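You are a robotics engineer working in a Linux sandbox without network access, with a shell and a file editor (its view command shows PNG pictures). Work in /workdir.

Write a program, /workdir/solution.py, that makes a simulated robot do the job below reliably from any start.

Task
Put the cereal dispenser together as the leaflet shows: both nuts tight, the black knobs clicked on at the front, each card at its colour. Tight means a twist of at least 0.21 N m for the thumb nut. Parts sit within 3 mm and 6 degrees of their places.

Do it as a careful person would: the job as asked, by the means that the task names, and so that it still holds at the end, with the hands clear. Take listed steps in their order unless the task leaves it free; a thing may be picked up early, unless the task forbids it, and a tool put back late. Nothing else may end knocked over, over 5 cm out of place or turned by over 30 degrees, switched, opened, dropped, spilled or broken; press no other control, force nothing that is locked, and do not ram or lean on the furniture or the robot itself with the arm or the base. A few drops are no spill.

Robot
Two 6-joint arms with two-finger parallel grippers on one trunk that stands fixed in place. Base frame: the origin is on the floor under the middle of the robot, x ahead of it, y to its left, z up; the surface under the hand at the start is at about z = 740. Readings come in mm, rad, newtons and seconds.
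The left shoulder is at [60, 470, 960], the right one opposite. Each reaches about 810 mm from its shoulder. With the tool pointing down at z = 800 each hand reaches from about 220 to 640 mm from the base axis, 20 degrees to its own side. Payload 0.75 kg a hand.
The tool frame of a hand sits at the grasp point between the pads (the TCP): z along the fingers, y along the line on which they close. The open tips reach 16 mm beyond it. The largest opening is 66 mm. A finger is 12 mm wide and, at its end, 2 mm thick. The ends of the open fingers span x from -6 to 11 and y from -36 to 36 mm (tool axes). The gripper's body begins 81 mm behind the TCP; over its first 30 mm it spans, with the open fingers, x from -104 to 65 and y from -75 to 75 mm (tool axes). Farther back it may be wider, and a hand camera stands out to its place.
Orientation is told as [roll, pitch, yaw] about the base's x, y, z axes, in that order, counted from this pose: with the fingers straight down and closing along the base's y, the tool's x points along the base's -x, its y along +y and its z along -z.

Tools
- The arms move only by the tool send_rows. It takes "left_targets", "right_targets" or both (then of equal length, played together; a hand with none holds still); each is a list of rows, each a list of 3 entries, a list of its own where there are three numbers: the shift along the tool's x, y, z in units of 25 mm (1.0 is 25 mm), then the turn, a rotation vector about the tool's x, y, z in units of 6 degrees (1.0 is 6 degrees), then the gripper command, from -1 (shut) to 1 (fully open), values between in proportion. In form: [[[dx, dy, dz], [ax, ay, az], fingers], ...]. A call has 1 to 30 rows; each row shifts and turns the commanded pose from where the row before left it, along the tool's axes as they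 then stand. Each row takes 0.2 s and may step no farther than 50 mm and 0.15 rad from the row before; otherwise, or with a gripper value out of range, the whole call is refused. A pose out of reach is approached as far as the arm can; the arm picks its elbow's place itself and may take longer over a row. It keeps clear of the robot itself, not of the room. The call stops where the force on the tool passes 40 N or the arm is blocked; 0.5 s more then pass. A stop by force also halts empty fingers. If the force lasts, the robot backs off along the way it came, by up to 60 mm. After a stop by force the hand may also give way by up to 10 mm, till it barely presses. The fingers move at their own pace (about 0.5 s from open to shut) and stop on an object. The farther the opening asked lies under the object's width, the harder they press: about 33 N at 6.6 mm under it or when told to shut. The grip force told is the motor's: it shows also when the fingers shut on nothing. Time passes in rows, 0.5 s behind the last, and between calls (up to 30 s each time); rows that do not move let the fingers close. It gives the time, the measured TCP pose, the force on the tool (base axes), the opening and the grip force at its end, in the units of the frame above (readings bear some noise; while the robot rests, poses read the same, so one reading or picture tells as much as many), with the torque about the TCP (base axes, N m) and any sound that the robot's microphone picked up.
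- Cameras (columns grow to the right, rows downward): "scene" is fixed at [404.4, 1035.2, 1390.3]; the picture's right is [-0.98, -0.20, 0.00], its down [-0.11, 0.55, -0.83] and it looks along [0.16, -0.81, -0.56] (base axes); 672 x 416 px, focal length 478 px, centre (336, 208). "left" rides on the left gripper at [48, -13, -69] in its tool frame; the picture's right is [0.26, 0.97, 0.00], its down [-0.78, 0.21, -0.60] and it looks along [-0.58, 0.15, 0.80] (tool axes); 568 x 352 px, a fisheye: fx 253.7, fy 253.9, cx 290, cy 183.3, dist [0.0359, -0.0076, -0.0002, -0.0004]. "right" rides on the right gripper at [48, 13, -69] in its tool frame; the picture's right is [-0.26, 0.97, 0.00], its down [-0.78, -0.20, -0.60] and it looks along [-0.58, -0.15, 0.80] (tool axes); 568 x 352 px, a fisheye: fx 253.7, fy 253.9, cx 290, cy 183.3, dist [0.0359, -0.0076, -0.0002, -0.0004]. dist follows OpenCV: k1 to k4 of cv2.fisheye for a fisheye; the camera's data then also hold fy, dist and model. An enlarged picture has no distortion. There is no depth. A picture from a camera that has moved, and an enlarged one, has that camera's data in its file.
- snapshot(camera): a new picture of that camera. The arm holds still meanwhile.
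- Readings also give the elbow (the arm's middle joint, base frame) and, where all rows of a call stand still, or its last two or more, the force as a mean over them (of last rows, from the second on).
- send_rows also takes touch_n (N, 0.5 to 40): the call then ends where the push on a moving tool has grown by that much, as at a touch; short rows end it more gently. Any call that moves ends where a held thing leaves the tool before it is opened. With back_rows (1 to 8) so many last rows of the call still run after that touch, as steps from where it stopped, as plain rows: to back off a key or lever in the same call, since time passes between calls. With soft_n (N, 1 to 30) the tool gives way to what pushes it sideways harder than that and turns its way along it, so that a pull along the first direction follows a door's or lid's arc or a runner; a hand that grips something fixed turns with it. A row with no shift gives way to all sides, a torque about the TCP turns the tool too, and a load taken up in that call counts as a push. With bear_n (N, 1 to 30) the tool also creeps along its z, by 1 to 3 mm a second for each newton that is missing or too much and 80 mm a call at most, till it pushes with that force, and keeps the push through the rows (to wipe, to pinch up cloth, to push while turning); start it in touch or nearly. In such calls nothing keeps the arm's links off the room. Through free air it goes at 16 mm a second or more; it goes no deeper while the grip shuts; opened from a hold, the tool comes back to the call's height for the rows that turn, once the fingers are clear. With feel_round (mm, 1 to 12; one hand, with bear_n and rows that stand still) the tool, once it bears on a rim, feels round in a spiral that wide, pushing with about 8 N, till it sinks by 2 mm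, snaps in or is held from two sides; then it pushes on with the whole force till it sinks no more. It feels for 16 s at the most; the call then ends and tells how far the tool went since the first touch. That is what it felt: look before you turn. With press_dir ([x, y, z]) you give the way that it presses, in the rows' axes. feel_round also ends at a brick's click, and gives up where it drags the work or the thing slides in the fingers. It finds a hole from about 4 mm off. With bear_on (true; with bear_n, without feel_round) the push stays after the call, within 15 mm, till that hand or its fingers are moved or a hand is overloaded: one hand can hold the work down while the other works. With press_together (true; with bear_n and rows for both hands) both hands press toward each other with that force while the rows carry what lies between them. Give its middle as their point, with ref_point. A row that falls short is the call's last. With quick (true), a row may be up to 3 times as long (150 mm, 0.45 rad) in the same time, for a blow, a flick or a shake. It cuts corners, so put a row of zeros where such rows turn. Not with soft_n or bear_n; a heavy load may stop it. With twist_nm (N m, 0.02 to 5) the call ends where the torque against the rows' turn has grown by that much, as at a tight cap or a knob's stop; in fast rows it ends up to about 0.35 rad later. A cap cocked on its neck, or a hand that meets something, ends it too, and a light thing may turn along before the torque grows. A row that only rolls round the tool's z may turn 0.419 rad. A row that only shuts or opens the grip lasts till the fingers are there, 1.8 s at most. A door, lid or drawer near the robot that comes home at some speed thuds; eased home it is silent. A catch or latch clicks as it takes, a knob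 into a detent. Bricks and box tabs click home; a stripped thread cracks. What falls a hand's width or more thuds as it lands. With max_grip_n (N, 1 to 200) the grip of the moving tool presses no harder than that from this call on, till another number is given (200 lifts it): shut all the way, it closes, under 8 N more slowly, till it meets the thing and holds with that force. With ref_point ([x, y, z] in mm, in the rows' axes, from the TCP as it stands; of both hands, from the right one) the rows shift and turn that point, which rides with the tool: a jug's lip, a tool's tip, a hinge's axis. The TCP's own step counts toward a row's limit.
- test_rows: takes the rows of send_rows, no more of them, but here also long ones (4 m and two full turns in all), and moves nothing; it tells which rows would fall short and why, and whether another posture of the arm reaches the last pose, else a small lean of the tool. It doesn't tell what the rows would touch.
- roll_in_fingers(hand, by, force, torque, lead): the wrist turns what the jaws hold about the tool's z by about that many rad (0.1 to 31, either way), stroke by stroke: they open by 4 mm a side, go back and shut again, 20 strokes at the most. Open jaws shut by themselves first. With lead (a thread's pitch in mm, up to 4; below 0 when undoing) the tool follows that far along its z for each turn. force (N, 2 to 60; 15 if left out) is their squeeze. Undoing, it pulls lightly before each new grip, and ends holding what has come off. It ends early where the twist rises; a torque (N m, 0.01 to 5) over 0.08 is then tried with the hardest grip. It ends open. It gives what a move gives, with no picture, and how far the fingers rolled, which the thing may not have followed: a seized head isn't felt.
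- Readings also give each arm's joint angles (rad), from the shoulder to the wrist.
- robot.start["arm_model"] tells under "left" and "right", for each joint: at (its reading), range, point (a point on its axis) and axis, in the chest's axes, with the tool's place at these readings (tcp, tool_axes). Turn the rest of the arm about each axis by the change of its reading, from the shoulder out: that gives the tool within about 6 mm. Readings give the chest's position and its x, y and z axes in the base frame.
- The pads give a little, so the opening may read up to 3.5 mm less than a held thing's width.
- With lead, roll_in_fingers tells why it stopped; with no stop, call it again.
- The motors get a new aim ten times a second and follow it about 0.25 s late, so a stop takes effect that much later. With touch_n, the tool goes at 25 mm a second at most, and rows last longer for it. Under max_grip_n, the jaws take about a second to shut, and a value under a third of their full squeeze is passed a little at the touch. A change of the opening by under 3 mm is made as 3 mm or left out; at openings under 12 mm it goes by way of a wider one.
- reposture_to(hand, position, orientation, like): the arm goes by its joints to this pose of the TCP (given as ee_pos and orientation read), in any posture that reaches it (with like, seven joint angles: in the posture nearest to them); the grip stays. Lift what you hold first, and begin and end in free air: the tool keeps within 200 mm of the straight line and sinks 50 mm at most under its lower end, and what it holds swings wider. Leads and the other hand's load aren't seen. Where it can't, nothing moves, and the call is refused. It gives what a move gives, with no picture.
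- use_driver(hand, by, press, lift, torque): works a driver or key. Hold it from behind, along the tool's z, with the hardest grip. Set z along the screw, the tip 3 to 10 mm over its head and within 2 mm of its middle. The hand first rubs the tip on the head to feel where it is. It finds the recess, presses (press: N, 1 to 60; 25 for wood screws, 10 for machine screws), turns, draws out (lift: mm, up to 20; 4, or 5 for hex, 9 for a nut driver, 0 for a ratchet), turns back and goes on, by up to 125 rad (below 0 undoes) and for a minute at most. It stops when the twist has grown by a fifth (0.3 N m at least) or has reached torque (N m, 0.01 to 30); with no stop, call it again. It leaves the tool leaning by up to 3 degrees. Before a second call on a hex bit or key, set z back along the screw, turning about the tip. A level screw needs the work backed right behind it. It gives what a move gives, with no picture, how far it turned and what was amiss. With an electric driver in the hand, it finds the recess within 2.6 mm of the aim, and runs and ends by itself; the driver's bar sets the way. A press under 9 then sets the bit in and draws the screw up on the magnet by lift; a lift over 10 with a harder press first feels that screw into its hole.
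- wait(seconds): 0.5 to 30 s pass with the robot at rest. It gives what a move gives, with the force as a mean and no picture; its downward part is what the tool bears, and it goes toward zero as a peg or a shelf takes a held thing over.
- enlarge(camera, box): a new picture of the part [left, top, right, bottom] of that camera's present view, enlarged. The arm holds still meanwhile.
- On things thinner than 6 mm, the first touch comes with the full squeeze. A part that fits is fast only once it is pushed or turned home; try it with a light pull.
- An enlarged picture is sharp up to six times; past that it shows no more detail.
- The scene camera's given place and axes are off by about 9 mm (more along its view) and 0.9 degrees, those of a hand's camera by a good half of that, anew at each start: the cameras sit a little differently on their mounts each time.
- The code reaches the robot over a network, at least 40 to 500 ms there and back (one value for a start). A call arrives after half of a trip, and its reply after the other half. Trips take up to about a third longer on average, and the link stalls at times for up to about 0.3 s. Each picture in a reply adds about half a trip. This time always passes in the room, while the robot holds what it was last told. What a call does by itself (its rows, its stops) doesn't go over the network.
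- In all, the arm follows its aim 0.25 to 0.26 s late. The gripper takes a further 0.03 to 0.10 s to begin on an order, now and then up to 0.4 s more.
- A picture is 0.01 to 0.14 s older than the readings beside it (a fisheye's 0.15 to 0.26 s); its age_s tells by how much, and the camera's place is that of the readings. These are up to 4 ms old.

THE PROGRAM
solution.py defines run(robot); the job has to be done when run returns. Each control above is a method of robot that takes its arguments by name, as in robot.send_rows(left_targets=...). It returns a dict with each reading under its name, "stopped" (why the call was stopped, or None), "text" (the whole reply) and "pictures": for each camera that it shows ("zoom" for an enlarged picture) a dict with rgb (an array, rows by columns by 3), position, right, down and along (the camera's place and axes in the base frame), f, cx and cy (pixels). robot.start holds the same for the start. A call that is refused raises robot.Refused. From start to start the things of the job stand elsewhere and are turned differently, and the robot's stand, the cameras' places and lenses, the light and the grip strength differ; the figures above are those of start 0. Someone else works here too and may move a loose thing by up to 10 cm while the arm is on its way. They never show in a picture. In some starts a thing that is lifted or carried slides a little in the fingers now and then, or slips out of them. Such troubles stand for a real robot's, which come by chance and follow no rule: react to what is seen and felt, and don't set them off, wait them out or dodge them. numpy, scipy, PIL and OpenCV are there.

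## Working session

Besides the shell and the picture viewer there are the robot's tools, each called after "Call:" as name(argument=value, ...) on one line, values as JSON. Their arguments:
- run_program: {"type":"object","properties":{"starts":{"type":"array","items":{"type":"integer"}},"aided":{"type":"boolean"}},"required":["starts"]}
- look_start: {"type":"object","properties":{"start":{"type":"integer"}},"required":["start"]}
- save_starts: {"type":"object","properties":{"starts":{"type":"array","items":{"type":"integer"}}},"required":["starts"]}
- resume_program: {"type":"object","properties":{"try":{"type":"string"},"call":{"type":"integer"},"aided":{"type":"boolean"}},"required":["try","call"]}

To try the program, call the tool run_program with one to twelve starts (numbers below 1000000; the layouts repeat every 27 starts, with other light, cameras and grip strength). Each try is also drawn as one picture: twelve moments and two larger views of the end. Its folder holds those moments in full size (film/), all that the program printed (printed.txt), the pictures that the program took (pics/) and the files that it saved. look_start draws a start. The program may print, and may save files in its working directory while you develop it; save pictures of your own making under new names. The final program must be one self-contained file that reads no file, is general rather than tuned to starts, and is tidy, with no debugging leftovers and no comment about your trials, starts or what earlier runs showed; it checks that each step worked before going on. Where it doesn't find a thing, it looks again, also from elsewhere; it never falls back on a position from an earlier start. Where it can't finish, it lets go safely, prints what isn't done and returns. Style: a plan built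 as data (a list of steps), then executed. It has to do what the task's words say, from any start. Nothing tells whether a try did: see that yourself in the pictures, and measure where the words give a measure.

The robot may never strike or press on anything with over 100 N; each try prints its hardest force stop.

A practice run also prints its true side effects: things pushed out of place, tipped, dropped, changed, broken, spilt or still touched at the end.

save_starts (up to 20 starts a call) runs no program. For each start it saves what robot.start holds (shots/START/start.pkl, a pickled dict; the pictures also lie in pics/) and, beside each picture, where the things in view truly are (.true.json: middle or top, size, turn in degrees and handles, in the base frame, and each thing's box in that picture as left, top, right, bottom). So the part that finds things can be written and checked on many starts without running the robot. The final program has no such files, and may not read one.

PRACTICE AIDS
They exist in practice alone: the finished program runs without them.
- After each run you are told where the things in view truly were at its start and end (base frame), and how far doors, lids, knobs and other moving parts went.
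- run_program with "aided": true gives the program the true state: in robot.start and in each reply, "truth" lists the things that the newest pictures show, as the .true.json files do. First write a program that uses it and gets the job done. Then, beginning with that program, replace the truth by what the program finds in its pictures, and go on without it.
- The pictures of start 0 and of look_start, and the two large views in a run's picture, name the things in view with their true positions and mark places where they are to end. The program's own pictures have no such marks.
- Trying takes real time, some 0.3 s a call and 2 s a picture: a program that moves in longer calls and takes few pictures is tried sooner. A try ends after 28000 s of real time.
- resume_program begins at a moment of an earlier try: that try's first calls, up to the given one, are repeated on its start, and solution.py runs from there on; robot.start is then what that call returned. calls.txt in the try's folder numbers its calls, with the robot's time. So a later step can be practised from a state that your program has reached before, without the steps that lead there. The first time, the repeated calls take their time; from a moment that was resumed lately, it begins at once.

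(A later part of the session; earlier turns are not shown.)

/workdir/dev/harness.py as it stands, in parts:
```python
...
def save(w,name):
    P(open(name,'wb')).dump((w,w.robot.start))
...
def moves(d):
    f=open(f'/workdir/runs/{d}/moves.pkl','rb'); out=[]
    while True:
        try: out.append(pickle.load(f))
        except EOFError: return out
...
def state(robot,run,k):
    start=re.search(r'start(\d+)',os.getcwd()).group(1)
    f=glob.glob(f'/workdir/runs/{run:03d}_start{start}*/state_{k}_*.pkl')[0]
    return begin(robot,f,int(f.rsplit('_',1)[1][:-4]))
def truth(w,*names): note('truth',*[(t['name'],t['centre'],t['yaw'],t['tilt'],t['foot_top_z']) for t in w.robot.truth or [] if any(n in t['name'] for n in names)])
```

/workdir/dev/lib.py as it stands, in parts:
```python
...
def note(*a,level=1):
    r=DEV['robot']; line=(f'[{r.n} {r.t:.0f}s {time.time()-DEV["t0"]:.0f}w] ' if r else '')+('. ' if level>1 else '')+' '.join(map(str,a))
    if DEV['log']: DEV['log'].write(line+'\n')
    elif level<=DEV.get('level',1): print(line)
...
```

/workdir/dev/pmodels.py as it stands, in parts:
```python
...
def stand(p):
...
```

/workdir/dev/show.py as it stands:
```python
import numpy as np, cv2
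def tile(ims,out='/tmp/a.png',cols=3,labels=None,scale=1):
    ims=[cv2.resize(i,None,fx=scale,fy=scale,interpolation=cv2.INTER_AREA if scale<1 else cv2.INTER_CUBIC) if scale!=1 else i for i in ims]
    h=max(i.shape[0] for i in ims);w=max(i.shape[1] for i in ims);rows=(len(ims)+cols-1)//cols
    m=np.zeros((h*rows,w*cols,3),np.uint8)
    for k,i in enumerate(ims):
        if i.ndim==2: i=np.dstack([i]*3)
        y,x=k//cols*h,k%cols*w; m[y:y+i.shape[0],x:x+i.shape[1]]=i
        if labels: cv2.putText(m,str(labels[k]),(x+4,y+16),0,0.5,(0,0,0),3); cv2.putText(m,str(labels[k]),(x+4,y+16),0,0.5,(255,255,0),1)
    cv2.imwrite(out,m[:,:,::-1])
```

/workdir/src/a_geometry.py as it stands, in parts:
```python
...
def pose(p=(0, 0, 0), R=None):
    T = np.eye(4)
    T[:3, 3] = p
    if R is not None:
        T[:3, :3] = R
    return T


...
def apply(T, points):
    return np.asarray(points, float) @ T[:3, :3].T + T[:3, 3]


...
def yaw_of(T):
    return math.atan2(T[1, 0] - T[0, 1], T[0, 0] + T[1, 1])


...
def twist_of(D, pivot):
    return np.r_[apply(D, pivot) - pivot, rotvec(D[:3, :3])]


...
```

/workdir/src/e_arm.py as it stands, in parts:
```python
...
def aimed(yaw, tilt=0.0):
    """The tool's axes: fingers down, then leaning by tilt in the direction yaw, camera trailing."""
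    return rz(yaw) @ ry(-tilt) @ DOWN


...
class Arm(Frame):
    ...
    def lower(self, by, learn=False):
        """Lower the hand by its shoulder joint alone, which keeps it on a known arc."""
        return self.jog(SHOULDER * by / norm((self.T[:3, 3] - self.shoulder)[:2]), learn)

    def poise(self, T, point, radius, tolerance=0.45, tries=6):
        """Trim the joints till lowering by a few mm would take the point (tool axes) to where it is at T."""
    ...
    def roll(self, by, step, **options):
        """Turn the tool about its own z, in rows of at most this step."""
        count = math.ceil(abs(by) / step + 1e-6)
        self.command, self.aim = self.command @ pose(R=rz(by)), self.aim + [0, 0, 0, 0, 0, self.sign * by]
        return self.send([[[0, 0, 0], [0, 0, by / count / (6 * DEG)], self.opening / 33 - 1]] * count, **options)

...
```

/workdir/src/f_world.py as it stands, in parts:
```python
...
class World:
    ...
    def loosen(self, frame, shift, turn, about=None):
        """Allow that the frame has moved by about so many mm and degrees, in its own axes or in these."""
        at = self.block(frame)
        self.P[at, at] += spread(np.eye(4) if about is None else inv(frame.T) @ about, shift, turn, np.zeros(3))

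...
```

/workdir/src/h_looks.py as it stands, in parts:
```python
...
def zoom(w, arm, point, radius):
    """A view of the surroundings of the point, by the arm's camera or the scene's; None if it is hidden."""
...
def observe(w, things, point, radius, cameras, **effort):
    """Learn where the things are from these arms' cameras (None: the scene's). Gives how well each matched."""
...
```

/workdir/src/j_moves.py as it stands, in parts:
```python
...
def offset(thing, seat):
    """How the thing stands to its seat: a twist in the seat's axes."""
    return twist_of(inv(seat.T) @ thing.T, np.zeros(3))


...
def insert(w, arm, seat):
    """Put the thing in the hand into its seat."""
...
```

```bash
cd /workdir; cat src/j_moves.py src/k_stand.py src/l_steps.py
```

```text
# ------------------------------------------------------------------------------------------------
# Taking and putting.
# ------------------------------------------------------------------------------------------------

SEEN = 0.33         # the match from which a thing counts as seen where it is believed to be


class Moved(Trouble):
    """A thing was not where it was believed to be, and has been found again."""


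def pad_pose(arm):
    return arm.T @ pose(PAD)


def approach(w, arm, thing, grip):
    """Come over the thing, make sure of where it is, come down round it and close the fingers."""
    make_room(w, arm, [arm.solve(thing.T @ grip.before)])
    travel(w, arm, shifted(thing.T @ grip.before, grip.lift * UP), grip.opening)
    anchor = thing.parent if thing.kind is CARD and thing.parent else thing
    if anchor.parent is None:
        w.loosen(anchor, 1.5 * ON_TABLE[0], 80 / anchor.kind.shape.radius * ON_TABLE[1])
    point = apply(thing.T, (apply(grip.pose, PAD)[0] / 2, 0, 10)) if thing.kind is STAND else thing.middle
    matches, views = observe(w, list(dict.fromkeys([anchor, thing])), point, thing.kind.shape.radius + 10, [arm, None])
    if matches[0] < SEEN:
        find_again(w, anchor, anchor.middle)
        raise Moved(f"the {anchor.kind.name} has been moved")
    if thing.kind.shape.marks and thing.parent is None:
        T = right_way_round([w.recall(view) for view in views], thing.kind, thing.T, w.bodies([thing]))
        if apart(T, thing.T)[1] > 1:
            w.rest(thing, T, 1, 1)
            raise Moved(f"the {thing.kind.name} stands the other way round")
    T = thing.T @ grip.before
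    slide(arm, shifted(T, (grip.lift - 19) * UP), 80)
    arm.settle(shifted(T, (grip.lift - 19) * UP), 1.2, tries=2)
    slide(arm, shifted(T, 1.5 * UP), 50, learn=False)
    if arm.T[2, 3] - T[2, 3] > 6.5:
        raise Trouble(f"the fingers didn't get down round the {thing.kind.name}")
    miss = arm.settle(T, 0.8, PAD, tries=2)
    width = arm.grip(0)
    note("gripped", thing.kind.name, arm.side, "tilt", grip.tilt, "miss", round(miss, 1), "width", width, "of", grip.width, arm.squeeze)  #dbg
    if not holding(arm, grip):
        raise Trouble(f"the fingers missed the {thing.kind.name}")


def holding(arm, grip):
    return max(0.8, grip.width - 5.5) < arm.width < grip.width + 3.5


def take(w, arm, thing, grip):
    """Take the thing and lift it out of where it is."""
    if arm.held is thing:
        return
    approach(w, arm, thing, grip)
    depth = thing.seat.depth if thing.seat else 11 * (thing.kind is CARD)
    w.put(thing, arm, arm.T @ inv(grip.pose), 0.2, 0.2)
    w.loosen(thing, (1.2, 0.4, 1.2), (1.5, 2, 1.5 + apart(grip.pose, grip.before)[1] / DEG / 4), pad_pose(arm))
    arm.held, thing.grip, thing.seat = thing, grip, None
    slide(arm, shifted(arm.T, (depth + 25) * UP), 50, learn=False)
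    check_hold(w, arm, [arm, None])


def check_hold(w, arm, cameras, also=(), point=None, radius=None):
    """Make sure that the thing is in the fingers, and see how it sits there."""
    thing = arm.held
    if not holding(arm, thing.grip):
        raise Trouble(f"the {thing.kind.name} has slipped out")
    w.loosen(thing, (1.5, 0.1, 1.5), (0.7, 3.5, 0.7), pad_pose(arm))
    point, radius = (thing.middle, thing.kind.shape.radius + 5) if point is None else (point, radius)
    matches, _ = observe(w, [*also, thing], point, radius, cameras)
    note("in hand", thing.kind.name, (twist_of(thing.local @ thing.grip.pose, PAD) * [1, 1, 1, 57, 57, 57]).round(1), np.round(matches, 2))  #dbg
    return matches


def let_go(w, arm, seat):
    """Open the fingers, believe the thing to be in the seat, and draw the hand away."""
    thing = arm.held
    arm.grip(thing.grip.opening)
    arm.held = None
    if seat.base is None:
        w.rest(thing, thing.T, 1.5, 2)
    else:
        w.put(thing, seat.base, seat.T, (0.7 * seat.play, 0.7 * seat.play, 0.3), (0.4, 0.4, 40 * seat.play / thing.kind.shape.radius))
        thing.seat = seat
    slide(arm, shifted(arm.T, thing.grip.lift * seat.T[:3, 2]), 70, learn=False)


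def set_down(w, arm, spot):
    """Stand the thing in the hand on the table."""
    thing = arm.held
    make_room(w, arm, [arm.solve(spot.T @ thing.grip.pose)])
    travel(w, arm, spot.out(22) @ inv(thing.local))
    check_hold(w, arm, [arm])
    slide(arm, spot.out(6) @ inv(thing.local), 60)
    slide(arm, spot.out(-1.5) @ inv(thing.local), 25, learn=False)
    let_go(w, arm, spot)
    observe(w, [thing], thing.middle, thing.kind.shape.radius + 10, [arm, None])


def offset(thing, seat):
    """How the thing stands to its seat: a twist in the seat's axes."""
    return twist_of(inv(seat.T) @ thing.T, np.zeros(3))


def check_fit(w, arm, seat, cameras):
    """See how the thing in the hand stands to its seat."""
    thing, stand = arm.held, w.of(STAND)[0]
    w.loosen(stand, 0.5 * ON_TABLE[0], 0.2 * ON_TABLE[1])
    point = apply(seat.out(seat.depth), thing.kind.shape.middle * [1, 1, 0.3])
    matches = check_hold(w, arm, cameras, list(dict.fromkeys([stand, seat.base])), point, thing.kind.shape.radius + 25)
    if matches[0] < 0.25:
        find_again(w, stand, stand.middle)
        raise Moved("the stand has been moved")
    note("check fit", thing.kind.name, (offset(thing, seat) * [1, 1, 1, 57, 57, 57]).round(2))  #dbg
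    return offset(thing, seat)


def holding_at(thing, seat, out, aside=(0, 0)):
    """The tool's pose at which the thing in it is that far out of its seat and aside."""
    return seat.out(out) @ pose((*aside, 0)) @ inv(thing.local)


def line_up(w, arm, seat, cameras, out):
    """Hold the thing that far out of its seat, as exactly in line with it as the cameras can tell."""
    for _ in range(3):
        check_fit(w, arm, seat, cameras)
        T = holding_at(arm.held, seat, out)
        length, turn = apart(arm.T, T)
        if length < 5 and turn < 1.5 * DEG:
            break
        slide(arm, T, 40)


def sink(arm, seat, aside):
    """Lower the thing onto its seat, and on into it if it enters. Tells how far out of its seat it ends."""
    thing, entered = arm.held, seat.depth - min(3.5, 0.65 * seat.depth)
    for _ in range(2):
        arm.lower(offset(thing, seat)[2] - entered + 2.5)
        note("lowered", (offset(thing, seat) * [1, 1, 1, 57, 57, 57]).round(2), arm.force)  #dbg
        if offset(thing, seat)[2] < entered:
            break
    else:
        return offset(thing, seat)[2]
    aside, held_up = offset(thing, seat)[:2] / 2, 0
    while held_up < 2:
        before = offset(thing, seat)[2]
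        aim = max(-3, before - 7)
        slide(arm, holding_at(thing, seat, aim - 2 * held_up, aside), 25, learn=False)
        note("sink", round(aim, 1), (offset(thing, seat) * [1, 1, 1, 57, 57, 57]).round(2), arm.force)  #dbg
        if offset(thing, seat)[2] < 0.5:
            break
        held_up = held_up + 1 if offset(thing, seat)[2] > before - 1.5 else 0
    return offset(thing, seat)[2]


def is_seated(thing, seat):
    miss = offset(thing, seat)
    return miss[2] < min(3.0, 0.5 * seat.depth) and norm(miss[:2]) < 3.5 and angle_between(thing.T[:3, 2], seat.T[:3, 2]) < 3 * DEG


def spots(count, spacing=0.6):
    """Points that spread evenly and ever farther round the origin."""
    return [spacing * math.sqrt(k) * np.array([math.cos(2.4 * k), math.sin(2.4 * k)]) for k in range(count)]


def poise(arm, seat, spot):
    thing = arm.held
    miss = arm.poise(holding_at(thing, seat, seat.depth, spot), thing.local[:3, 3],
                     thing.kind.shape.bounds[1][:2].max() if thing.kind.period else 5)
    note("poised", spot, round(miss, 1), (offset(thing, seat) * [1, 1, 1, 57, 57, 57]).round(2))  #dbg


def peck(w, arm, seat, cameras):
    """Bring the thing down on spots ever farther round its seat, till it goes in."""
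    thing = arm.held
    for k, spot in enumerate(spots(18)):
        if k % 3 == 0:
            line_up(w, arm, seat, cameras, seat.depth + 5)
        poise(arm, seat, spot)
        if sink(arm, seat, spot) < min(5, 0.7 * seat.depth):
            check_fit(w, arm, seat, cameras)
            if is_seated(thing, seat):
                return
        out = offset(thing, seat)[2]
        if out < seat.depth - 6:
            slide(arm, holding_at(thing, seat, seat.depth + 5, offset(thing, seat)[:2]), 25, learn=False)
        else:
            arm.lower(out - seat.depth - 5, learn=True)
    raise Trouble(f"the {thing.kind.name} didn't go into its place")


def bring_over(w, arm, seat):
    """Carry the thing in the hand over its seat, and have the other hand watch. Gives the cameras to look with."""
    thing = arm.held
    travel(w, arm, holding_at(thing, seat, seat.depth + 18))
    watching = watch(w, w.other(arm), seat.out(seat.depth)[:3, 3], arm.solve(seat.T @ thing.grip.pose))
    return [arm, None] + [w.other(arm)] * watching


def insert(w, arm, seat):
    """Put the thing in the hand into its seat."""
    thing = arm.held
    cameras = bring_over(w, arm, seat)
    peck(w, arm, seat, cameras)
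    let_go(w, arm, seat)
    w.loosen(thing, 1.5, 60 / thing.kind.shape.radius)
    observe(w, [thing], thing.middle, thing.kind.shape.radius + 10, cameras)
    note("placed", thing.kind.name, (offset(thing, seat) * [1, 1, 1, 57, 57, 57]).round(2))  #dbg


def fetch(w, thing, seat):
    """Get the thing into a hand in a grip that serves the seat, by way of the table if need be."""
    for _ in range(3):
        ways = holds(w, thing)
        if not ways:
            raise Trouble(f"the {thing.kind.name} is out of reach")
        direct = next(iter(seating_ways(w, thing, ways[:120], seat)), None)
        aside = None if direct and (direct[0] < 5 or thing.kind is CARD) else way_aside(w, thing, ways, seat=seat)
        note("ways", thing.kind.name, len(ways), *[way and (round(way[0], 1), way[1].side, way[2].tilt, way[3].T[:2, 3].round()) for way in (direct, aside)])  #dbg
        if direct and (aside is None or direct[0] < aside[0] + 0.5):
            _, arm, grip, seat = direct
            take(w, arm, thing, grip)
            return arm, seat
        if aside is None:
            break
        take(w, aside[1], thing, aside[2])
        set_down(w, aside[1], aside[3])
    raise Trouble(f"no grip on the {thing.kind.name} serves its place")
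# ------------------------------------------------------------------------------------------------
# Bringing the stand within reach of both hands. It is too heavy to lift, so it is drawn by its posts.
# ------------------------------------------------------------------------------------------------

HOME = np.array([430.0, 0.0, -math.pi / 2])      # x, y and yaw
HOME_PLAY = np.array([14.0, 18.0, 4 * DEG])
TRAIL = 230.0       # how far behind the drawn post the stand pivots


def post_of(states, k):
    """Where a post is, for stands at (x, y, yaw), as complex numbers."""
    return states[..., 0] + 1j * states[..., 1] + np.exp(1j * states[..., 2]) * (k * POST + 1j * AXIS)


def trailing(states, k, goals, steps):
    """The stand's (x, y, yaw) while a post is drawn straight to each goal, and the angle to the pull at first."""
    start = post_of(states, k)[..., None]
    way, share = goals[..., None] - start, np.linspace(0, 1, steps)
    first = wrap(states[..., 2:] + (k < 0) * math.pi - np.angle(way))
    yaw = states[..., 2:] + 2 * np.arctan(np.tan(first / 2) * np.exp(-np.abs(way) * share / TRAIL)) - first
    centre = start + way * share - np.exp(1j * yaw) * (k * POST + 1j * AXIS)
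    return np.stack([centre.real, centre.imag, yaw], -1), np.abs(first[..., 0])


def from_home(states):
    return np.abs(np.concatenate([states[..., :2] - HOME[:2], wrap(states[..., 2:] - HOME[2])], -1)) / HOME_PLAY


class Obstacles:
    """Which things, as bits, a stand at some (x, y, yaw) would come near. Bit 0 is for the table's edge."""
    GRID, TURNS = Grid(5.0), 60

    def __init__(self, w, stand, things):
        blank = np.zeros(self.GRID.size, np.int32)
        self.bits = np.array([self.GRID.paint(blank + 1, w.table, 0)] * self.TURNS)
        margins = [np.clip(gap(stand.footprint, thing.footprint) - 8, -4, 18) for thing in things]
        edges = [np.array(side) for side in zip(w.table, np.roll(w.table, 1, 0))]
        nearby = [(edge, -30, 1) for edge in edges] + [(t.footprint, m, 2 << k) for k, (t, m) in enumerate(zip(things, margins))]
        for turn, bits in enumerate(self.bits):
            for polygon, margin, bit in nearby:
                corners = rect(143 + margin, 65 + margin, 0) @ rz(turn * math.pi / self.TURNS).T
                bits |= self.GRID.paint(blank.copy(), (polygon[:, None] + corners[:, :2]).reshape(-1, 2), bit)

    def __call__(self, states):
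        cells = self.GRID.cells(states)
        return self.bits[np.rint(states[..., 2] / math.pi * self.TURNS).astype(int) % self.TURNS, cells[..., 0], cells[..., 1]]


def plan_drags(w, stand, fixed):
    """Drags that bring the stand home with little to clear away: (post, states on the way, things in the way)."""
    things = [thing for thing in w.things if thing is not stand and thing.parent is None]
    obstacles = Obstacles(w, stand, things)
    barred = 1 + sum(2 << k for k, thing in enumerate(things) if thing in fixed)
    shoulders = np.array([complex(*arm.shoulder[:2]) for arm in w.arms])
    steps = (np.array([50, 100, 170])[:, None] * np.exp(2j * math.pi * np.arange(16) / 16)).ravel()
    beside_home = (np.array([-8, 0, 25])[:, None] + 1j * np.array([0, -12, 12, -28, 28, -50, 50, -80, 80, -120, 120])).ravel()
    states, costs, plans = np.array([[*stand.T[:2, 3], yaw_of(stand.T)]]), np.zeros(1), [[]]
    met, best = obstacles(HOME[None]) & ~barred, (math.inf, None)
    for _ in range(9):
        options = []
        for k in (-1, 1):
            posts = post_of(states, k)[:, None]
            goals = np.hstack([posts + steps, posts * 0 + post_of(HOME, k) + beside_home])
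            paths, angles = trailing(states[:, None], k, goals, 14)
            far = np.maximum(np.abs(goals[..., None] - shoulders), np.abs(posts[..., None] - shoulders)).min(-1)
            bits = np.bitwise_or.reduce(obstacles(paths[:, :, 1:]), axis=2)
            turns, lengths = np.abs(paths[:, :, -1, 2] - paths[:, :, 0, 2]), np.abs(goals - posts)
            good = (far < 705) & (bits & barred == 0) & (turns < 1.1) & (lengths > 8) & ((angles < 2.0) | (lengths < 40))
            cost = costs[:, None] + 1 + lengths / 400 + np.maximum(0, far - 640) / 100 + np.maximum(0, angles - 1.7)
            options.append((np.nonzero(good)[0], np.full(good.sum(), k), paths[good], bits[good], cost[good]))
        source, post, paths, bits, cost = (np.concatenate(column) for column in zip(*options))
        ends, met_now = paths[:, -1], met[source] | bits
        total = cost + 2.0 * np.bitwise_count(met_now)
        miss = from_home(ends).max(1)
        left = sum(np.abs(post_of(ends, k) - post_of(HOME, k)) for k in (-1, 1)) / 150 + np.abs(wrap(ends[:, 2] - HOME[2]))
        order = np.argsort(total + np.where(miss < 0.75, 0.3 * miss, 1 + left))
        order = order[np.sort(np.unique(np.rint(ends[order] / [14, 14, 0.1]), axis=0, return_index=True)[1])][:300]
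        plans = [plans[source[i]] + [(post[i], paths[i], bits[i])] for i in order]
        states, costs, met = ends[order], cost[order], met_now[order]
        arrived = [(total[i] + 0.3 * miss[i], plan) for i, plan in zip(order, plans) if miss[i] < 0.75]
        best = min([best] + arrived, key=lambda option: option[0])
        if not len(order) or total[order].min() + 1 > best[0]:
            break
    if best[1] is None:
        raise Trouble("no way was found to bring the stand within reach")
    return [(k, path, [thing for i, thing in enumerate(things) if bits & (2 << i)]) for k, path, bits in best[1]]


def drag(w, stand, k, states):
    """Draw the stand by a post through these (x, y, yaw), or as far as a hand can."""
    poses, options = [on_table(*state) for state in states], []
    rooms = {arm: Room(w, arm, gone=[stand], alone=True) for arm in w.arms}
    for cost, arm, grip in holds(w, stand):
        if apply(grip.pose, PAD)[0] * k > 0:
            path = [arm.solve(shifted(T @ grip.pose, 4 * UP)) for T in poses]
            count = next((i for i, q in enumerate(path) if q is None or np.abs(q - path[max(0, i - 1)]).max() > 0.5
                          or (i % 2 and not rooms[arm].clear(q, grip.opening))), len(path))
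            last = taking(arm, poses[count - 1], grip) if count > 2 else None
            if last is not None:
                options.append((cost + last + len(path) - count, arm, grip, path[:count]))
    if not options:
        raise Trouble("no hand reaches the stand's post")
    _, arm, grip, path = min(options, key=lambda option: option[0])
    make_room(w, arm, path[::3] + path[-1:])
    approach(w, arm, stand, grip)
    note("drag", k, arm.side, len(path), states[0] * [1, 1, 57], states[len(path) - 1] * [1, 1, 57])  #dbg
    length = apart(arm.tool(path[0]), arm.tool(path[-1]))[0]
    lag = np.zeros(6)
    for piece in [path[:1]] + np.array_split(path[1:], min(len(path) - 1, 1 + length // 35)) + [path[-1:]]:
        if arm.follow(piece + lag, 60, learn=False, start=arm.goal):
            break
        lag = np.clip(lag + 0.8 * (piece[-1] - arm.q), -0.07, 0.07)
        note("  dragging", (twist_of(arm.T @ inv(arm.tool(piece[-1])), arm.T[:3, 3]) * [1, 1, 1, 57, 57, 57]).round(1), (1000 * lag).round(), arm.force, arm.width)  #dbg
    else:
        arm.follow([arm.solve(shifted(arm.T, (poses[0] @ grip.pose - arm.T)[2, 3] * UP))], 30, learn=False, start=arm.goal)
    T = arm.T @ inv(grip.pose)
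    arm.grip(grip.opening)
    note("  let go", (twist_of(arm.T @ inv(T @ grip.pose), arm.T[:3, 3]) * [1, 1, 1, 57, 57, 57]).round(1))  #dbg
    w.rest(stand, T, 5, 0.5)
    w.loosen(stand, 0, 5 * ON_TABLE[1], stand.T @ pose((k * POST, AXIS, 0)))
    slide(arm, shifted(arm.T, grip.lift * UP), 80, learn=False)
    if observe(w, [stand], stand.middle, 190, [None, arm], starts=64)[0][0] < 0.45:
        find_again(w, stand, stand.middle)
    note("dragged to", stand.T[:2, 3], round(yaw_of(stand.T) / DEG, 1), "hand said", T[:2, 3], round(yaw_of(T) / DEG, 1))  #dbg


def bring_stand(w):
    stand = w.of(STAND)[0]
    fixed = w.of(LEAFLET) + w.of(RACK)
    for _ in range(30):
        if from_home(np.array([*stand.T[:2, 3], yaw_of(stand.T)])).max() < 1:
            return
        drags = plan_drags(w, stand, fixed)
        note("drags", *[(int(k), (path[-1] * [1, 1, 57]).round(), [t.kind.name for t in things]) for k, path, things in drags])  #dbg
        k, states, in_the_way = drags[0]
        if not in_the_way:
            drag(w, stand, k, states)
            continue
        swept = [apply(on_table(*state), rect(158, 80, 0))[:, :2] for _, path, _ in drags for state in path[1:]]
        for thing in sorted(in_the_way, key=lambda thing: (thing.parent not in w.arms, -thing.kind.shape.radius)):
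            way = way_aside(w, thing, holds(w, thing), swept)
            note("aside", thing.kind.name, way and (round(way[0], 1), way[1].side, way[2].tilt, way[3].T[:2, 3].round()))  #dbg
            if way:
                take(w, way[1], thing, way[2])
                set_down(w, way[1], way[3])
                break
        else:
            fixed = fixed + in_the_way
    raise Trouble("the stand didn't get to its place")
# ------------------------------------------------------------------------------------------------
# The steps, and the plan.
# ------------------------------------------------------------------------------------------------

LEFT, RIGHT, MIDDLE = -1, 1, 0


def seated(w, kind, side):
    """The part of this kind that is in its place on this side of the stand."""
    stand = w.of(STAND)[0]
    return stand if kind is STAND else next(
        (thing for thing in w.of(kind) if thing.seat and (kind.count == 1 or apply(inv(stand.T), thing.middle)[0] * side > 0)), None)


def seat_for(w, kind, side):
    """Where a part belongs. It is told in the axes of the stand, from the part that it sits on."""
    on, where, depth, play = {
        PAN: (STAND, (0, AXIS, 6.8), 7, 1.0),
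        CARD: (STAND, (side * STATION, SLOT, 8), 12, 0.5),
        BRIDGE: (STAND, (0, AXIS, POST_TOP), STUD_TOP - POST_TOP, 0.6),
        NUT: (STAND, (side * POST, AXIS, BRIDGE_TOP), STUD_TOP - BRIDGE_TOP, 0.1),
        CHUTE: (BRIDGE, (side * STATION, 0, CHUTE_FOOT - POST_TOP), 24, 0.5),
        WHEEL: (CHUTE, (0, -PADDLES, 35), 49, 1.5),
        KNOB: (WHEEL, (0, -40.5 + 12, 20), 12, 0.2),
        HOPPER: (CHUTE, (0, 0, 76), 8, 0.5),
        LID: (HOPPER, (0, 0, 98 - 7.7), 7.7, 1.5),
    }[kind]
    base = seated(w, on, side)
    turn = round(yaw_of(inv(base.T) @ w.of(STAND)[0].T) / (math.pi / 2)) * math.pi / 2
    return Seat(base, pose(R=rz(turn)) @ pose(where, rx(math.pi / 2 * (kind is KNOB))), depth, play)


def next_part(w, kind, side):
    """The part in a hand, or else the loose one that lies farthest to that side."""
    loose = [thing for thing in w.of(kind) if thing.seat is None]
    return min(loose, key=lambda thing: (thing.parent not in w.arms, side * thing.middle[1]))


def fit_part(w, kind, side):
    thing = next_part(w, kind, side)
    insert(w, *fetch(w, thing, seat_for(w, kind, side)))


def shades(w, things, points):
    """The colours at these points of each thing, on a scale that brightness shifts evenly."""
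    middle = np.mean([apply(thing.T, spot).mean(0) for thing, spot in zip(things, points)], 0)
    views = [zoom(w, None, middle, 110)]
    for arm in sorted(w.arms, key=lambda arm: norm(arm.shoulder - middle)):
        if not arm.held and watch(w, arm, middle):
            views = observe(w, list(dict.fromkeys(things)), middle, 100, [arm, None])[1]
            break
    for view in filter(None, views):
        colours = [w.recall(view).colour(apply(thing.T, spot), thing.body, w.bodies([thing])) for thing, spot in zip(things, points)]
        if all(colour is not None for colour in colours):
            note("colours", things[0].kind.name, view_name(w, view), *colours)  #dbg
            return np.log(np.array(colours) + 22)
    raise Trouble(f"the colours on the {things[0].kind.name} were not seen")


def match_cards(w):
    """Learn on which side of the stand each card belongs, from its colour and those of the labels."""
    across = np.linspace(-25, 25, 13)
    face = np.array(list(itertools.product(across, (-2.1, 2.1), (26, 30, 34, 38))))
    label = np.array(list(itertools.product(across, (-65.3,), (7.5, 9, 11, 13, 14.5))))
    cards = shades(w, w.of(CARD), [face, face])
    labels = shades(w, w.of(STAND) * 2, [label + (side * STATION, 0, 0) for side in (LEFT, RIGHT)])
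    differences = [pair[0] - pair[1] - 0.7 * (pair[0] - pair[1]).mean() for pair in (cards, labels)]
    note("card differences", *differences)  #dbg
    w.cards = dict(zip((LEFT, RIGHT), w.of(CARD)[::1 if differences[0] @ differences[1] > 0 else -1]))


def fit_card(w, side):
    insert(w, *fetch(w, w.cards[side], seat_for(w, CARD, side)))


def recover(w):
    """Get the hands out of whatever went wrong, and find again what has slipped out of them."""
    for arm in w.arms:
        arm.rest()
        thing = arm.held
        if thing and holding(arm, thing.grip):
            continue
        arm.held = None
        if arm.opening < 1:
            arm.grip(min(WIDE, arm.width + 16))
        if thing:
            near = thing.middle
            w.rest(thing, thing.T, 3, 3)
            find_again(w, thing, near)


@dataclass
class Step:
    name: str
    action: object
    details: tuple = ()


def both(name, action, *details):
    return [Step(f"{word} {name}", action, (*details, side)) for word, side in (("left", LEFT), ("right", RIGHT))]


PLAN = [
    Step("finding the parts", survey),
    Step("stand within reach", bring_stand),
    Step("crumb pan in its recess", fit_part, (PAN, MIDDLE)),
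    Step("telling the cards' colours", match_cards),
    *both("card in its slot", fit_card),
    Step("bridge on the posts", fit_part, (BRIDGE, MIDDLE)),
    *both("chute in the bridge", fit_part, CHUTE),
    *both("wheel in its chute", fit_part, WHEEL),
    *both("hopper on its chute", fit_part, HOPPER),
    *both("lid on its hopper", fit_part, LID),
]


def perform(w, step):
    """Do a step, trying again after trouble. Tells whether it is done."""
    for attempt in range(6):
        try:
            if attempt:
                recover(w)
            step.action(w, *step.details)
            return True
        except (Trouble, w.robot.Refused) as trouble:
            print(f"{step.name}: {trouble}")
            note("TROUBLE", step.name, trouble)  #dbg
    return False
```

```bash
cd /workdir; ls; ls runs | tail -20; ls start0/pics; ls runs/023_start3 | head -50; du -sh runs; df -h . | tail -1; cat dev/lg; cat dev/fake.py
```

```text
dev
lay.py
mont.py
pics
runs
shots
solution.py
src
start0
013_start54
014_start39
014_start43
014_start52
014_start60
015_start39
015_start43
015_start52
015_start60
016_start43
017_start43
018_start43
019_start43
020_start11
020_start3
020_start7
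020_start9
021_start3
022_start3
023_start3
000_left.json
000_left.png
000_right.json
000_right.png
000_scene.json
000_scene.png
calls.txt
case_0422.pkl
case_0434.pkl
film
film.png
log.txt
moves.pkl
pics
printed.txt
solution.py
state_n_434.pkl
state_t_518.pkl
v0422_stand.jpg
v0434_stand.jpg
v0441_roll.jpg
v0448_roll.jpg
v0455_roll.jpg
v0462_roll.jpg
v0469_roll.jpg
v0476_roll.jpg
v0483_roll.jpg
v0490_roll.jpg
v0497_roll.jpg
v0504_roll.jpg
v0511_roll.jpg
v0518_roll.jpg
2.0G	runs
/dev/vda        252G  3.7G   78G   5% /
#!/bin/bash
# lg RUN [pattern]
for d in /workdir/runs/$1*; do echo "== $(basename $d)"; grep -v '\] \. \|CREEP' $d/log.txt | grep -E "${2:-.}" | sed -E 's/ +/ /g; s/\[ /[/g; s/np\.float64//g; s/array//g; s/ [0-9]+w\]/]/' | cut -c1-${W:-170}; done
from lib import *
import lib,lay,random
NAMES={'cereal stand':STAND,'crumb pan':PAN,'bridge board':BRIDGE,'cereal chute':CHUTE,'paddle wheel':WHEEL,'cereal hopper':HOPPER,'hopper lid':LID,'thumb nut':NUT,'wheel knob':KNOB}
class R: pass
STAT={}
def follow(self,path,speed=220.,opening=None,learn=True,**k):
    STAT['t']=STAT.get('t',0)+.2*len(self.paced(np.array([self.q,*path]),speed))+.7; self.q=np.array(path[-1]); self.aim=self.goal=self.q
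    if opening is not None and not self.held: self.width=self.opening=opening
def grip(self,o,**k):
    self.opening=o; self.width=o or 20; return self.width
lib.Arm.follow=follow; lib.Arm.grip=grip
lib.holding=lambda a,g:True
lib.observe=lambda w,things,*a,**k:([1]*len(things),[])
lib.right_way_round=lambda v,k,T,o:T
lib.sink=lambda arm,seat,to,aside=0:(slide(arm,seat.out(0)@inv(arm.held.local)),True)[1]
def world(s,seed=0):
    rng=np.random.default_rng(seed+s); r=R(); r.start=pickle.load(open(f'/workdir/shots/{s}/start.pkl','rb')); w=World(r)
    for a in w.arms:
        a.nudge(rng.normal(size=24)*ARM_DOUBT*.6); a.q=a.solve(parked(a))
    cards=[]
    for t in lay.layout(s):
        c=t['centre']; T=on_table(c[0],c[1],t['yaw']*DEG)
        if t['name']=='name card':
            if all(norm(T[:2,3]-P[:2,3])>20 for P in cards): cards.append(T)
            continue
        k=NAMES[t['name']]
        if all(norm(T[:2,3]-x.T[:2,3])>15 for x in w.of(k)): w.rest(Thing(k),T,1,1)
    T=cards[0].copy(); T[:3,3]=(cards[0][:3,3]+cards[-1][:3,3])/2; w.rest(Thing(FULL_RACK),T,1,1)
    for k in KIT:
        while len(w.of(k))<k.count:
            T=on_table(rng.uniform(380,560),rng.uniform(-380,-150),rng.uniform(0,6))
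            if all(gap(k.footprint(T),x.footprint)>15 for x in w.things): w.rest(Thing(k),T,1,1)
    x=w.of(PAN)[0].T[0,3]+370; y=w.of(BRIDGE)[0].T[1,3]+340
    while True:
        T=on_table(x,y,-math.pi/2)
        if all(gap(LEAFLET.footprint(T),t.footprint)>10 for t in w.things): break
        x+=5
    w.rest(Thing(LEAFLET),T,1,1)
    w.table=surely_table(w); unpack_rack(w)
    return w
def draw(w,label=''):
    im=np.full((280,480,3),255,np.uint8); P=lambda p:np.array([240-p[:,1]*.36,280-(p[:,0]-180)*.36]).T.astype(np.int32)
    for t in w.things: cv2.polylines(im,[P(t.footprint)],True,{STAND:(0,0,0),WHEEL:(255,0,0),CHUTE:(0,160,0),HOPPER:(0,128,255)}.get(t.kind,(160,100,0)),1)
    cv2.polylines(im,[P(w.table)],True,(200,200,200))
    cv2.putText(im,label,(5,20),0,.5,(0,0,0)); return im
if __name__=='__main__':
    lines=[]; verbose=len(sys.argv)==2
    def nt(*a,level=1):
        if a[0] in('ways','aside','drags','drag'): lines.append(a); verbose and print('  ',*a)
    lib.note=nt; ims=[]
    for s in (map(int,sys.argv[1:]) if sys.argv[1:] else range(27)):
        w=world(s); lines.clear(); t0=time.time(); STAT.clear(); res='ok'
        try:
            bring_stand(w); ims.append(draw(w,str(s)))
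            for kind,side in [(PAN,0),(CARD,-1),(CARD,1),(BRIDGE,0)]+[(k,sd) for k in (NUT,CHUTE,WHEEL,KNOB,HOPPER,LID) for sd in(-1,1)]:
                fit_part(w,kind,side)
        except Trouble as e:
            res=str(e)
            if verbose: raise
        ways=[a for a in lines if a[0]=='ways']
        print(s,res,'| drags',sum(a[0]=='drag' for a in lines),'aside',[a[1]+('' if a[2] else '!') for a in lines if a[0]=='aside'],'| staged',[a[1] for a in ways if a[4] and (not a[3] or a[3][0]>=a[4][0]+.5)],'max',max([a[3][0] for a in ways if a[3]],default=0),round(time.time()-t0),'s cpu',round(STAT.get('t',0)),'s',flush=True)
    if ims: tile(ims,'/tmp/a.png',4)
```

View /workdir/start0/pics/000_scene.png

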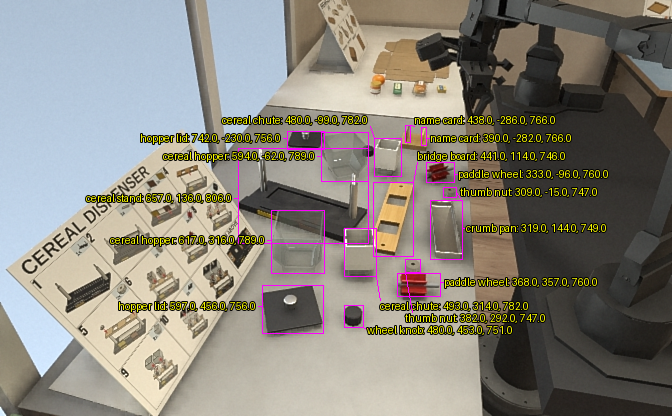

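```bash
cd /workdir; W=220 dev/lg 023 '.' | sed -n 1,60p; python3 - <<'E'
import sys; sys.path.insert(0,'/workdir/dev')
from harness import *
# stiffness: force vs lag
import glob
X=[];Y=[]
for d in ['020_start3','020_start7','023_start3']:
    ms=moves(d); print(d,len(ms))
E
```

```text
== 023_start3
[422 0s] in hand nut [-0.4 -0.4 1.2 -0.1 1.1 -4.5] [0.66 0.55]
[422 0s] check fit nut [0.66 0.79 19.89 0.41 0.43 0.99]
[428 715s] poised [0. 0.] 0.9 [0.27 0.23 19.66 0.35 0.21 0.13]
[429 716s] lowered [-0.73 0.93 9.56 1.19 0.62 0.14] q6 0.105 lag [3. -2. -15. -16. 12. 8.] w 26.1 [-10.7 10.2 -0.3] [-0.17, -0.14, -0.02]
[430 718s] deeper [-1.1 0.52 7.52 1.26 0.66 0.09] q6 0.105 lag [3. -0. -14. -14. 11. 8.] w 26.1 [-3.1 1.5 3.2] [0.24, 0.16, 0.01]
[431 719s] deeper [-1.1 0.52 7.52 1.26 0.66 0.09] q6 0.105 lag [3. 4. -15. -13. 9. 8.] w 25.7 [-0.8 0.6 6.9] [0.35, 0.31, -0.01]
[432 720s] deeper [-1.02 0.49 7.52 1.25 0.65 0.1 ] q6 0.105 lag [4. 4. -15. -13. 9. 8.] w 25.7 [-0.2 0.8 5.7] [0.27, 0.31, 0.03]
[434 720s] in hand nut [-0.4 -0.4 1.3 -0.2 -0.1 -4.8] [0.69 0.6 ]
[434 720s] check fit nut [-0.69 0.32 7.52 0.21 0.05 0.33]
[434 720s] truth ('thumb nut', [440.0, 120.0, 872.0], -60.0, 0, [864.0, 879.0]) ('thumb nut', [306.0, -260.0, 747.0], 66.0, 0, [740.0, 755.0])
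[435 722s] open [-0.68 0.91 3.73 0.58 0.16 0.23] q6 0.103 lag [4. -3. -14. -13. 9. 10.] w 41.9 [-10.3 9.4 -0.5] [0.0, -0.09, 0.01]
[437 725s] back [0.19 0.34 3.81 1.16 -0.98 153.07] q6 2.784 lag [4. -24. -15. -14. 11. 16.] w 41.9 [0.8 -1.5 0.1] [0.22, 0.2, -0.03]
[438 727s] shut [0.35 0.27 3.83 1.14 -0.95 153.36] q6 2.789 lag [4. -24. -15. -14. 12. 11.] w 28.1 [7.5 -7.6 4.3] [0.32, 0.29, 0.01]
[439 728s] pressed [0.35 0.26 3.92 1.13 -0.94 153.25] q6 2.787 lag [3. 1. -15. -13. 8. 10.] w 28.1 [-12.2 9.4 3.9] [0.05, -0.16, 0.02]
[440 733s] rolled [-0.14 0.41 2.75 -1.09 1.28 -165.29] q6 -2.801 lag [3. -2. -13. -14. 8. -2.] w 28.1 [-11.6 10.2 0.2] [0.22, -0.21, 0.04]
[441 733s] truth ('cereal stand', [418.0, -5.0, 806.0], -91.0, 0, [740.0, 873.0]) ('thumb nut', [440.0, 120.0, 871.0], -20.0, 0, [863.0, 878.0]) ('thumb nut', [306.0, -260.0, 747.0], 66.0, 0, [740.0, 755.0])
[442 735s] open [-0.02 0.34 2.12 -1.11 1.27 -165.81] q6 -2.81 lag [2. -5. -14. -14. 11. 7.] w 41.9 [0.1 -0.6 2.6] [0.21, 0.22, 0.03]
[444 739s] back [0.12 -0.7 2.25 1.24 -0.79 152.57] q6 2.775 lag [4. -24. -14. -15. 11. 25.] w 41.9 [-4.4 2.6 -3.3] [-0.11, -0.24, 0.0]
[445 741s] shut [0.28 -0.53 2.32 1.13 -0.88 153.32] q6 2.789 lag [4. -24. -14. -13. 11. 11.] w 28.1 [7.7 -6.1 0.1] [0.23, 0.26, 0.0]
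[446 742s] pressed [0.39 -0.46 2.23 1.23 -0.8 153.4 ] q6 2.789 lag [4. 2. -16. -15. 9. 8.] w 28.1 [-4.7 4.9 6.5] [-0.13, -0.24, -0.04]
[447 747s] rolled [0.54 -0.03 1.1 -0.84 1.17 -165.3 ] q6 -2.8 lag [3. -1. -16. -11. 10. -3.] w 28.1 [-11.6 11.4 0.4] [0.06, -0.4, 0.04]
[448 747s] truth ('cereal stand', [418.0, -5.0, 806.0], -91.0, 0, [740.0, 873.0]) ('thumb nut', [440.0, 120.0, 870.0], 20.0, 0, [862.0, 877.0]) ('thumb nut', [306.0, -260.0, 747.0], 66.0, 0, [740.0, 755.0])
[449 748s] open [0.26 -0.02 0.75 -1.01 1.2 -165.83] q6 -2.81 lag [3. -1. -16. -12. 10. 7.] w 41.9 [-8.9 8.1 1. ] [-0.02, -0.19, -0.01]
[451 753s] back [0.43 -0.72 0.66 1.06 -0.91 152.79] q6 2.78 lag [3. -24. -15. -13. 11. 20.] w 41.9 [7.8 -7.4 0.5] [0.23, 0.22, -0.02]
[452 754s] shut [0.52 -1.39 0.38 0.96 -0.7 153.58] q6 2.794 lag [3. -25. -15. -14. 14. 6.] w 27.1 [10.1 -10.2 0.4] [0.3, 0.18, -0.05]
[453 755s] pressed [0.6 -1.37 0.47 1. -0.67 153.62] q6 2.794 lag [4. 1. -15. -14. 8. 8.] w 27.1 [-12.2 10.6 1.3] [-0.08, -0.23, 0.01]
[454 760s] rolled [1.24 -0.36 -0.86 -0.84 1.31 -164.63] q6 -2.789 lag [4. -3. -11. -11. 3. -9.] w 26.7 [-5.4 5.8 3.6] [0.25, 0.28, 0.11]
[455 760s] truth ('cereal stand', [418.0, -5.0, 806.0], -91.0, 0, [740.0, 873.0]) ('thumb nut', [440.0, 120.0, 869.0], 55.0, 0, [861.0, 876.0]) ('thumb nut', [306.0, -260.0, 747.0], 66.0, 0, [740.0, 755.0])
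[456 762s] open [1.62 -1.54 -1.46 -0.74 0.81 -165.14] q6 -2.798 lag [4. -3. -13. -11. 11. 0.] w 41.6 [4.3 -4.1 4.9] [0.21, 0.23, 0.02]
[458 766s] back [1.85 -2.66 -0.65 0.65 -0.55 152.79] q6 2.78 lag [3. -24. -13. -13. 9. 20.] w 41.6 [5.5 -4.9 -0.3] [0.08, 0.15, 0.03]
[459 767s] shut [0.82 -3.27 -0.74 0.77 -0.36 153.56] q6 2.794 lag [2. -24. -13. -16. 11. 6.] w 26.1 [8.6 -9.4 2.5] [0.16, 0.41, -0.02]
[460 769s] pressed [0.9 -3.31 -0.65 0.76 -0.34 153.57] q6 2.794 lag [4. 1. -15. -13. 9. 8.] w 26.1 [-4.9 3.7 4.8] [0.06, 0.03, -0.03]
[461 775s] rolled [3.89 -2.62 -2.12 -0.48 0.42 -164.81] q6 -2.794 lag [7. -2. -13. -8. 11. -4.] w 26.1 [-10.7 11.5 0. ] [0.03, -0.34, 0.05]
[462 775s] truth ('cereal stand', [419.0, -5.0, 806.0], -91.0, 0, [740.0, 873.0]) ('thumb nut', [442.0, 120.0, 867.0], 94.0, 0, [860.0, 875.0]) ('thumb nut', [306.0, -260.0, 747.0], 66.0, 0, [740.0, 755.0])
[463 776s] open [2.79 -3.13 -2.1 -0.48 0.39 -165.16] q6 -2.798 lag [5. -2. -13. -9. 11. 0.] w 41.9 [-7.9 7. 0.3] [0.0, -0.16, -0.02]
[465 780s] back [3.51 -4.25 -2.57 0.2 -0.16 153.21] q6 2.787 lag [4. -24. -16. -13. 15. 13.] w 41.9 [-2.2 2.7 -3.2] [-0.21, -0.09, 0.01]
[466 781s] shut [2.1 -4.38 -2.59 0.37 -0.16 153.54] q6 2.794 lag [2. -24. -17. -15. 14. 6.] w 25.7 [5.4 -5.5 0.3] [0.0, 0.4, -0.03]
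[467 783s] pressed [2.38 -4.59 -2.67 0.36 -0.06 153.58] q6 2.794 lag [4. 1. -15. -14. 10. 8.] w 25.7 [-3.7 4. 8.4] [-0.14, -0.24, -0.01]
[468 789s] rolled [5.92 -4.06 -4.01 -0.09 -0.22 -164.49] q6 -2.789 lag [8. -1. -15. -8. 15. -9.] w 25.7 [1.2 0.3 2. ] [0.39, 0.16, 0.01]
[469 789s] truth ('cereal stand', [420.0, -5.0, 806.0], -92.0, 0, [740.0, 873.0]) ('thumb nut', [444.0, 120.0, 866.0], 136.0, 0, [859.0, 874.0]) ('thumb nut', [306.0, -260.0, 747.0], 66.0, 0, [740.0, 755.0])
[470 791s] open [4.28 -4.81 -3.8 -0.21 -0.31 -164.9 ] q6 -2.794 lag [6. -1. -14. -10. 16. -4.] w 41.9 [0.6 -0.9 3.1] [0.2, 0.05, 0.0]
[472 795s] back [4.6 -5.27 -4.08 -0.1 0.11 153.06] q6 2.784 lag [4. -25. -15. -13. 10. 16.] w 41.9 [6.3 -5. -0.2] [0.29, 0.11, -0.02]
[473 796s] shut [3.82 -5.67 -4.28 -0.03 0.23 153.71] q6 2.796 lag [3. -25. -16. -15. 12. 4.] w 26.1 [8.3 -8.9 2. ] [0.18, 0.32, 0.02]
[474 798s] pressed [3.9 -5.72 -4.18 -0.04 0.25 153.83] q6 2.798 lag [4. 1. -15. -13. 9. 6.] w 26.1 [-5.9 3.7 5.3] [0.0, -0.22, -0.07]
[475 805s] rolled [8.09 -5.62 -5.72 -0. -0.83 -163.91] q6 -2.782 lag [10. -3. -13. -11. 15. -14.] w 25.7 [-0.1 2.7 1.2] [-0.16, 0.14, 0.04]
[476 805s] truth ('cereal stand', [421.0, -5.0, 806.0], -92.0, 0, [740.0, 873.0]) ('thumb nut', [447.0, 119.0, 865.0], -180.0, 0, [858.0, 873.0]) ('thumb nut', [306.0, -260.0, 747.0], 66.0, 0, [740.0, 755.0])
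[477 806s] open [5.73 -5.43 -6.62 -0.05 -0.57 -164.94] q6 -2.796 lag [6. -3. -16. -11. 15. 0.] w 41.9 [0.8 -0.1 3. ] [0.19, 0.05, -0.01]
[479 811s] back [6.6 -5.2 -6.19 -0.29 0.25 153.11] q6 2.782 lag [5. -22. -16. -13. 9. 18.] w 41.9 [0.8 -1.1 -0.8] [0.27, 0.12, -0.01]
[480 812s] shut [6.25 -5.93 -6. -0.22 0.58 153.96] q6 2.796 lag [5. -22. -17. -16. 12. 4.] w 0.0 [-7.4 6.6 -3.9] [-0.16, -0.35, -0.04]
[481 813s] pressed [5.99 -6.65 -7.53 -0.12 0.73 154.27] q6 2.801 lag [3. -2. -14. -15. 12. 3.] w 0.0 [-5.3 4.9 2.3] [0.0, -0.13, -0.05]
[482 818s] rolled [5.94 -6.38 -7.54 -0.38 -1.02 -164.24] q6 -2.787 lag [3. -2. -14. -15. 12. -9.] w 0.0 [-1. 0.4 3.1] [0.08, 0.18, 0.03]
[483 818s] truth ('cereal stand', [434.0, -33.0, 806.0], -99.0, 0, [740.0, 873.0]) ('thumb nut', [473.0, 87.0, 865.0], 133.0, 0, [858.0, 873.0]) ('thumb nut', [306.0, -260.0, 747.0], 66.0, 0, [740.0, 755.0])
[484 820s] open [18.24 0.52 -8.45 0.95 0.29 -164.23] q6 -2.8 lag [22. -4. -14. 4. 2. 4.] w 40.3 [-0.3 7.7 4.3] [0.37, 0.08, 0.04]
[486 824s] back [18.26 -0.16 -8.94 -0.89 -0.65 154.09] q6 2.784 lag [4. -24. -17. -15. 13. 16.] w 41.6 [2.7 -2.5 -2.4] [-0.06, 0.04, 0.02]
[487 825s] shut [18.72 -0.21 -8.88 -1.06 -0.62 154.98] q6 2.8 lag [4. -24. -17. -13. 14. 0.] w 0.0 [4.1 -3.7 -0.6] [-0.03, 0.13, 0.01]
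[488 827s] pressed [18.38 -0.12 -10.78 -0.83 -0.76 155.07] q6 2.801 lag [4. -3. -14. -15. 9. 7.] w 0.0 [-10. 7.8 1.1] [-0.01, -0.12, -0.03]
[489 832s] rolled [17.92 0.61 -12.32 0.77 0.49 -163.69] q6 -2.791 lag [3. -5. -15. -15. 8. -1.] w 0.0 [-11.5 10.7 -0.5] [-0.25, -0.21, 0.02]
[490 832s] truth ('cereal stand', [434.0, -34.0, 806.0], -99.0, 0, [740.0, 873.0]) ('thumb nut', [473.0, 86.0, 865.0], 132.0, 0, [858.0, 873.0]) ('thumb nut', [306.0, -260.0, 747.0], 66.0, 0, [740.0, 755.0])
[491 833s] open [20.24 1.99 -12.43 0.82 0.7 -163.73] q6 -2.796 lag [8. -6. -15. -14. 6. 4.] w 41.2 [-7.8 8. 1.2] [0.12, 0.11, -0.04]
020_start3 257
020_start7 260
023_start3 98
```

```bash
cd /workdir; cat > solution.py <<'E'
import sys
sys.path.insert(0,'/workdir/dev')
from harness import *
import lib
def run(robot):
    w=state(robot,23,'n'); arm=w.left; nut=arm.held; seat=w.seat; cameras=[arm,None,w.right]; stand=w.of(STAND)[0]
    grip=nut.grip; point=PAD*[0,1,1]
    def show(k): note(k,(twist_of(inv(target())@arm.T,point)*F).round(1),'q6',round(arm.q[5],3),'lag',(1000*(arm.aim-arm.q)).round(),'w',arm.width,arm.force,arm.reply['left_torque'])
    def target():
        R=stand.T[:3,:3]@aimed(yaw_of(inv(stand.T)@arm.T@pose(R=DOWN)))
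        return pose(apply(nut.T,(0,0,9.5))-R@point,R)
    arm.jog(np.zeros(6),False)
    arm.grip(44); arm.held=None
    w.put(nut,stand,seat.out(7.5),(0.1,0.1,0.7),0.2); show('open')
    turned=0
    for stroke in range(10):
        arm.jog(np.zeros(6),False)
        arm.roll(-2.8-arm.sign*arm.aim[5],0.41); show('back')
        w.loosen(stand,1.0*ON_TABLE[0],0.4*ON_TABLE[1]); w.loosen(nut,(0,0,0.4),0)
        observe(w,[stand,nut],nut.middle,45,cameras); gap_=offset(nut,seat)[2]; note('gap',round(gap_,2),'turned',round(turned,1)); truth(w,'nut','stand')
        miss=twist_of(inv(target())@arm.T,point)
        if norm(miss[:2])>0.9 or abs(miss[2])>1.5 or norm(miss[3:5])>1.2*DEG:
            T=target(); arm.poise(T,point,5); arm.lower(arm.T[2,3]-T[2,3]); show('trimmed')
        arm.grip(0); show('shut')
        if turned>30: break
        arm.lower(0.7)
        stopped=arm.roll(5.6,0.3); turned+=5.6; show('rolled')
        nut.local=nut.local@pose((0,0,-1.1))
        arm.grip(44); show('open')
    save(w,f'state_t_{w.robot.n}.pkl')
    arm.lower(0.5); high=0
    for k in range(70):
        arm.roll(0.08,0.1); show('tighten')
        high+=abs(arm.reply['left_torque'][2])>0.25
        if high>14: break
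        if k%10==9: zoom(w,w.right,nut.middle,35); truth(w,'nut','stand')
    arm.grip(44); show('open'); note(arm.reply['text'])
    observe(w,[stand,nut],nut.middle,45,cameras);truth(w,'nut','stand')
    arm.lower(-40)
E
```

```text
(no output)
```

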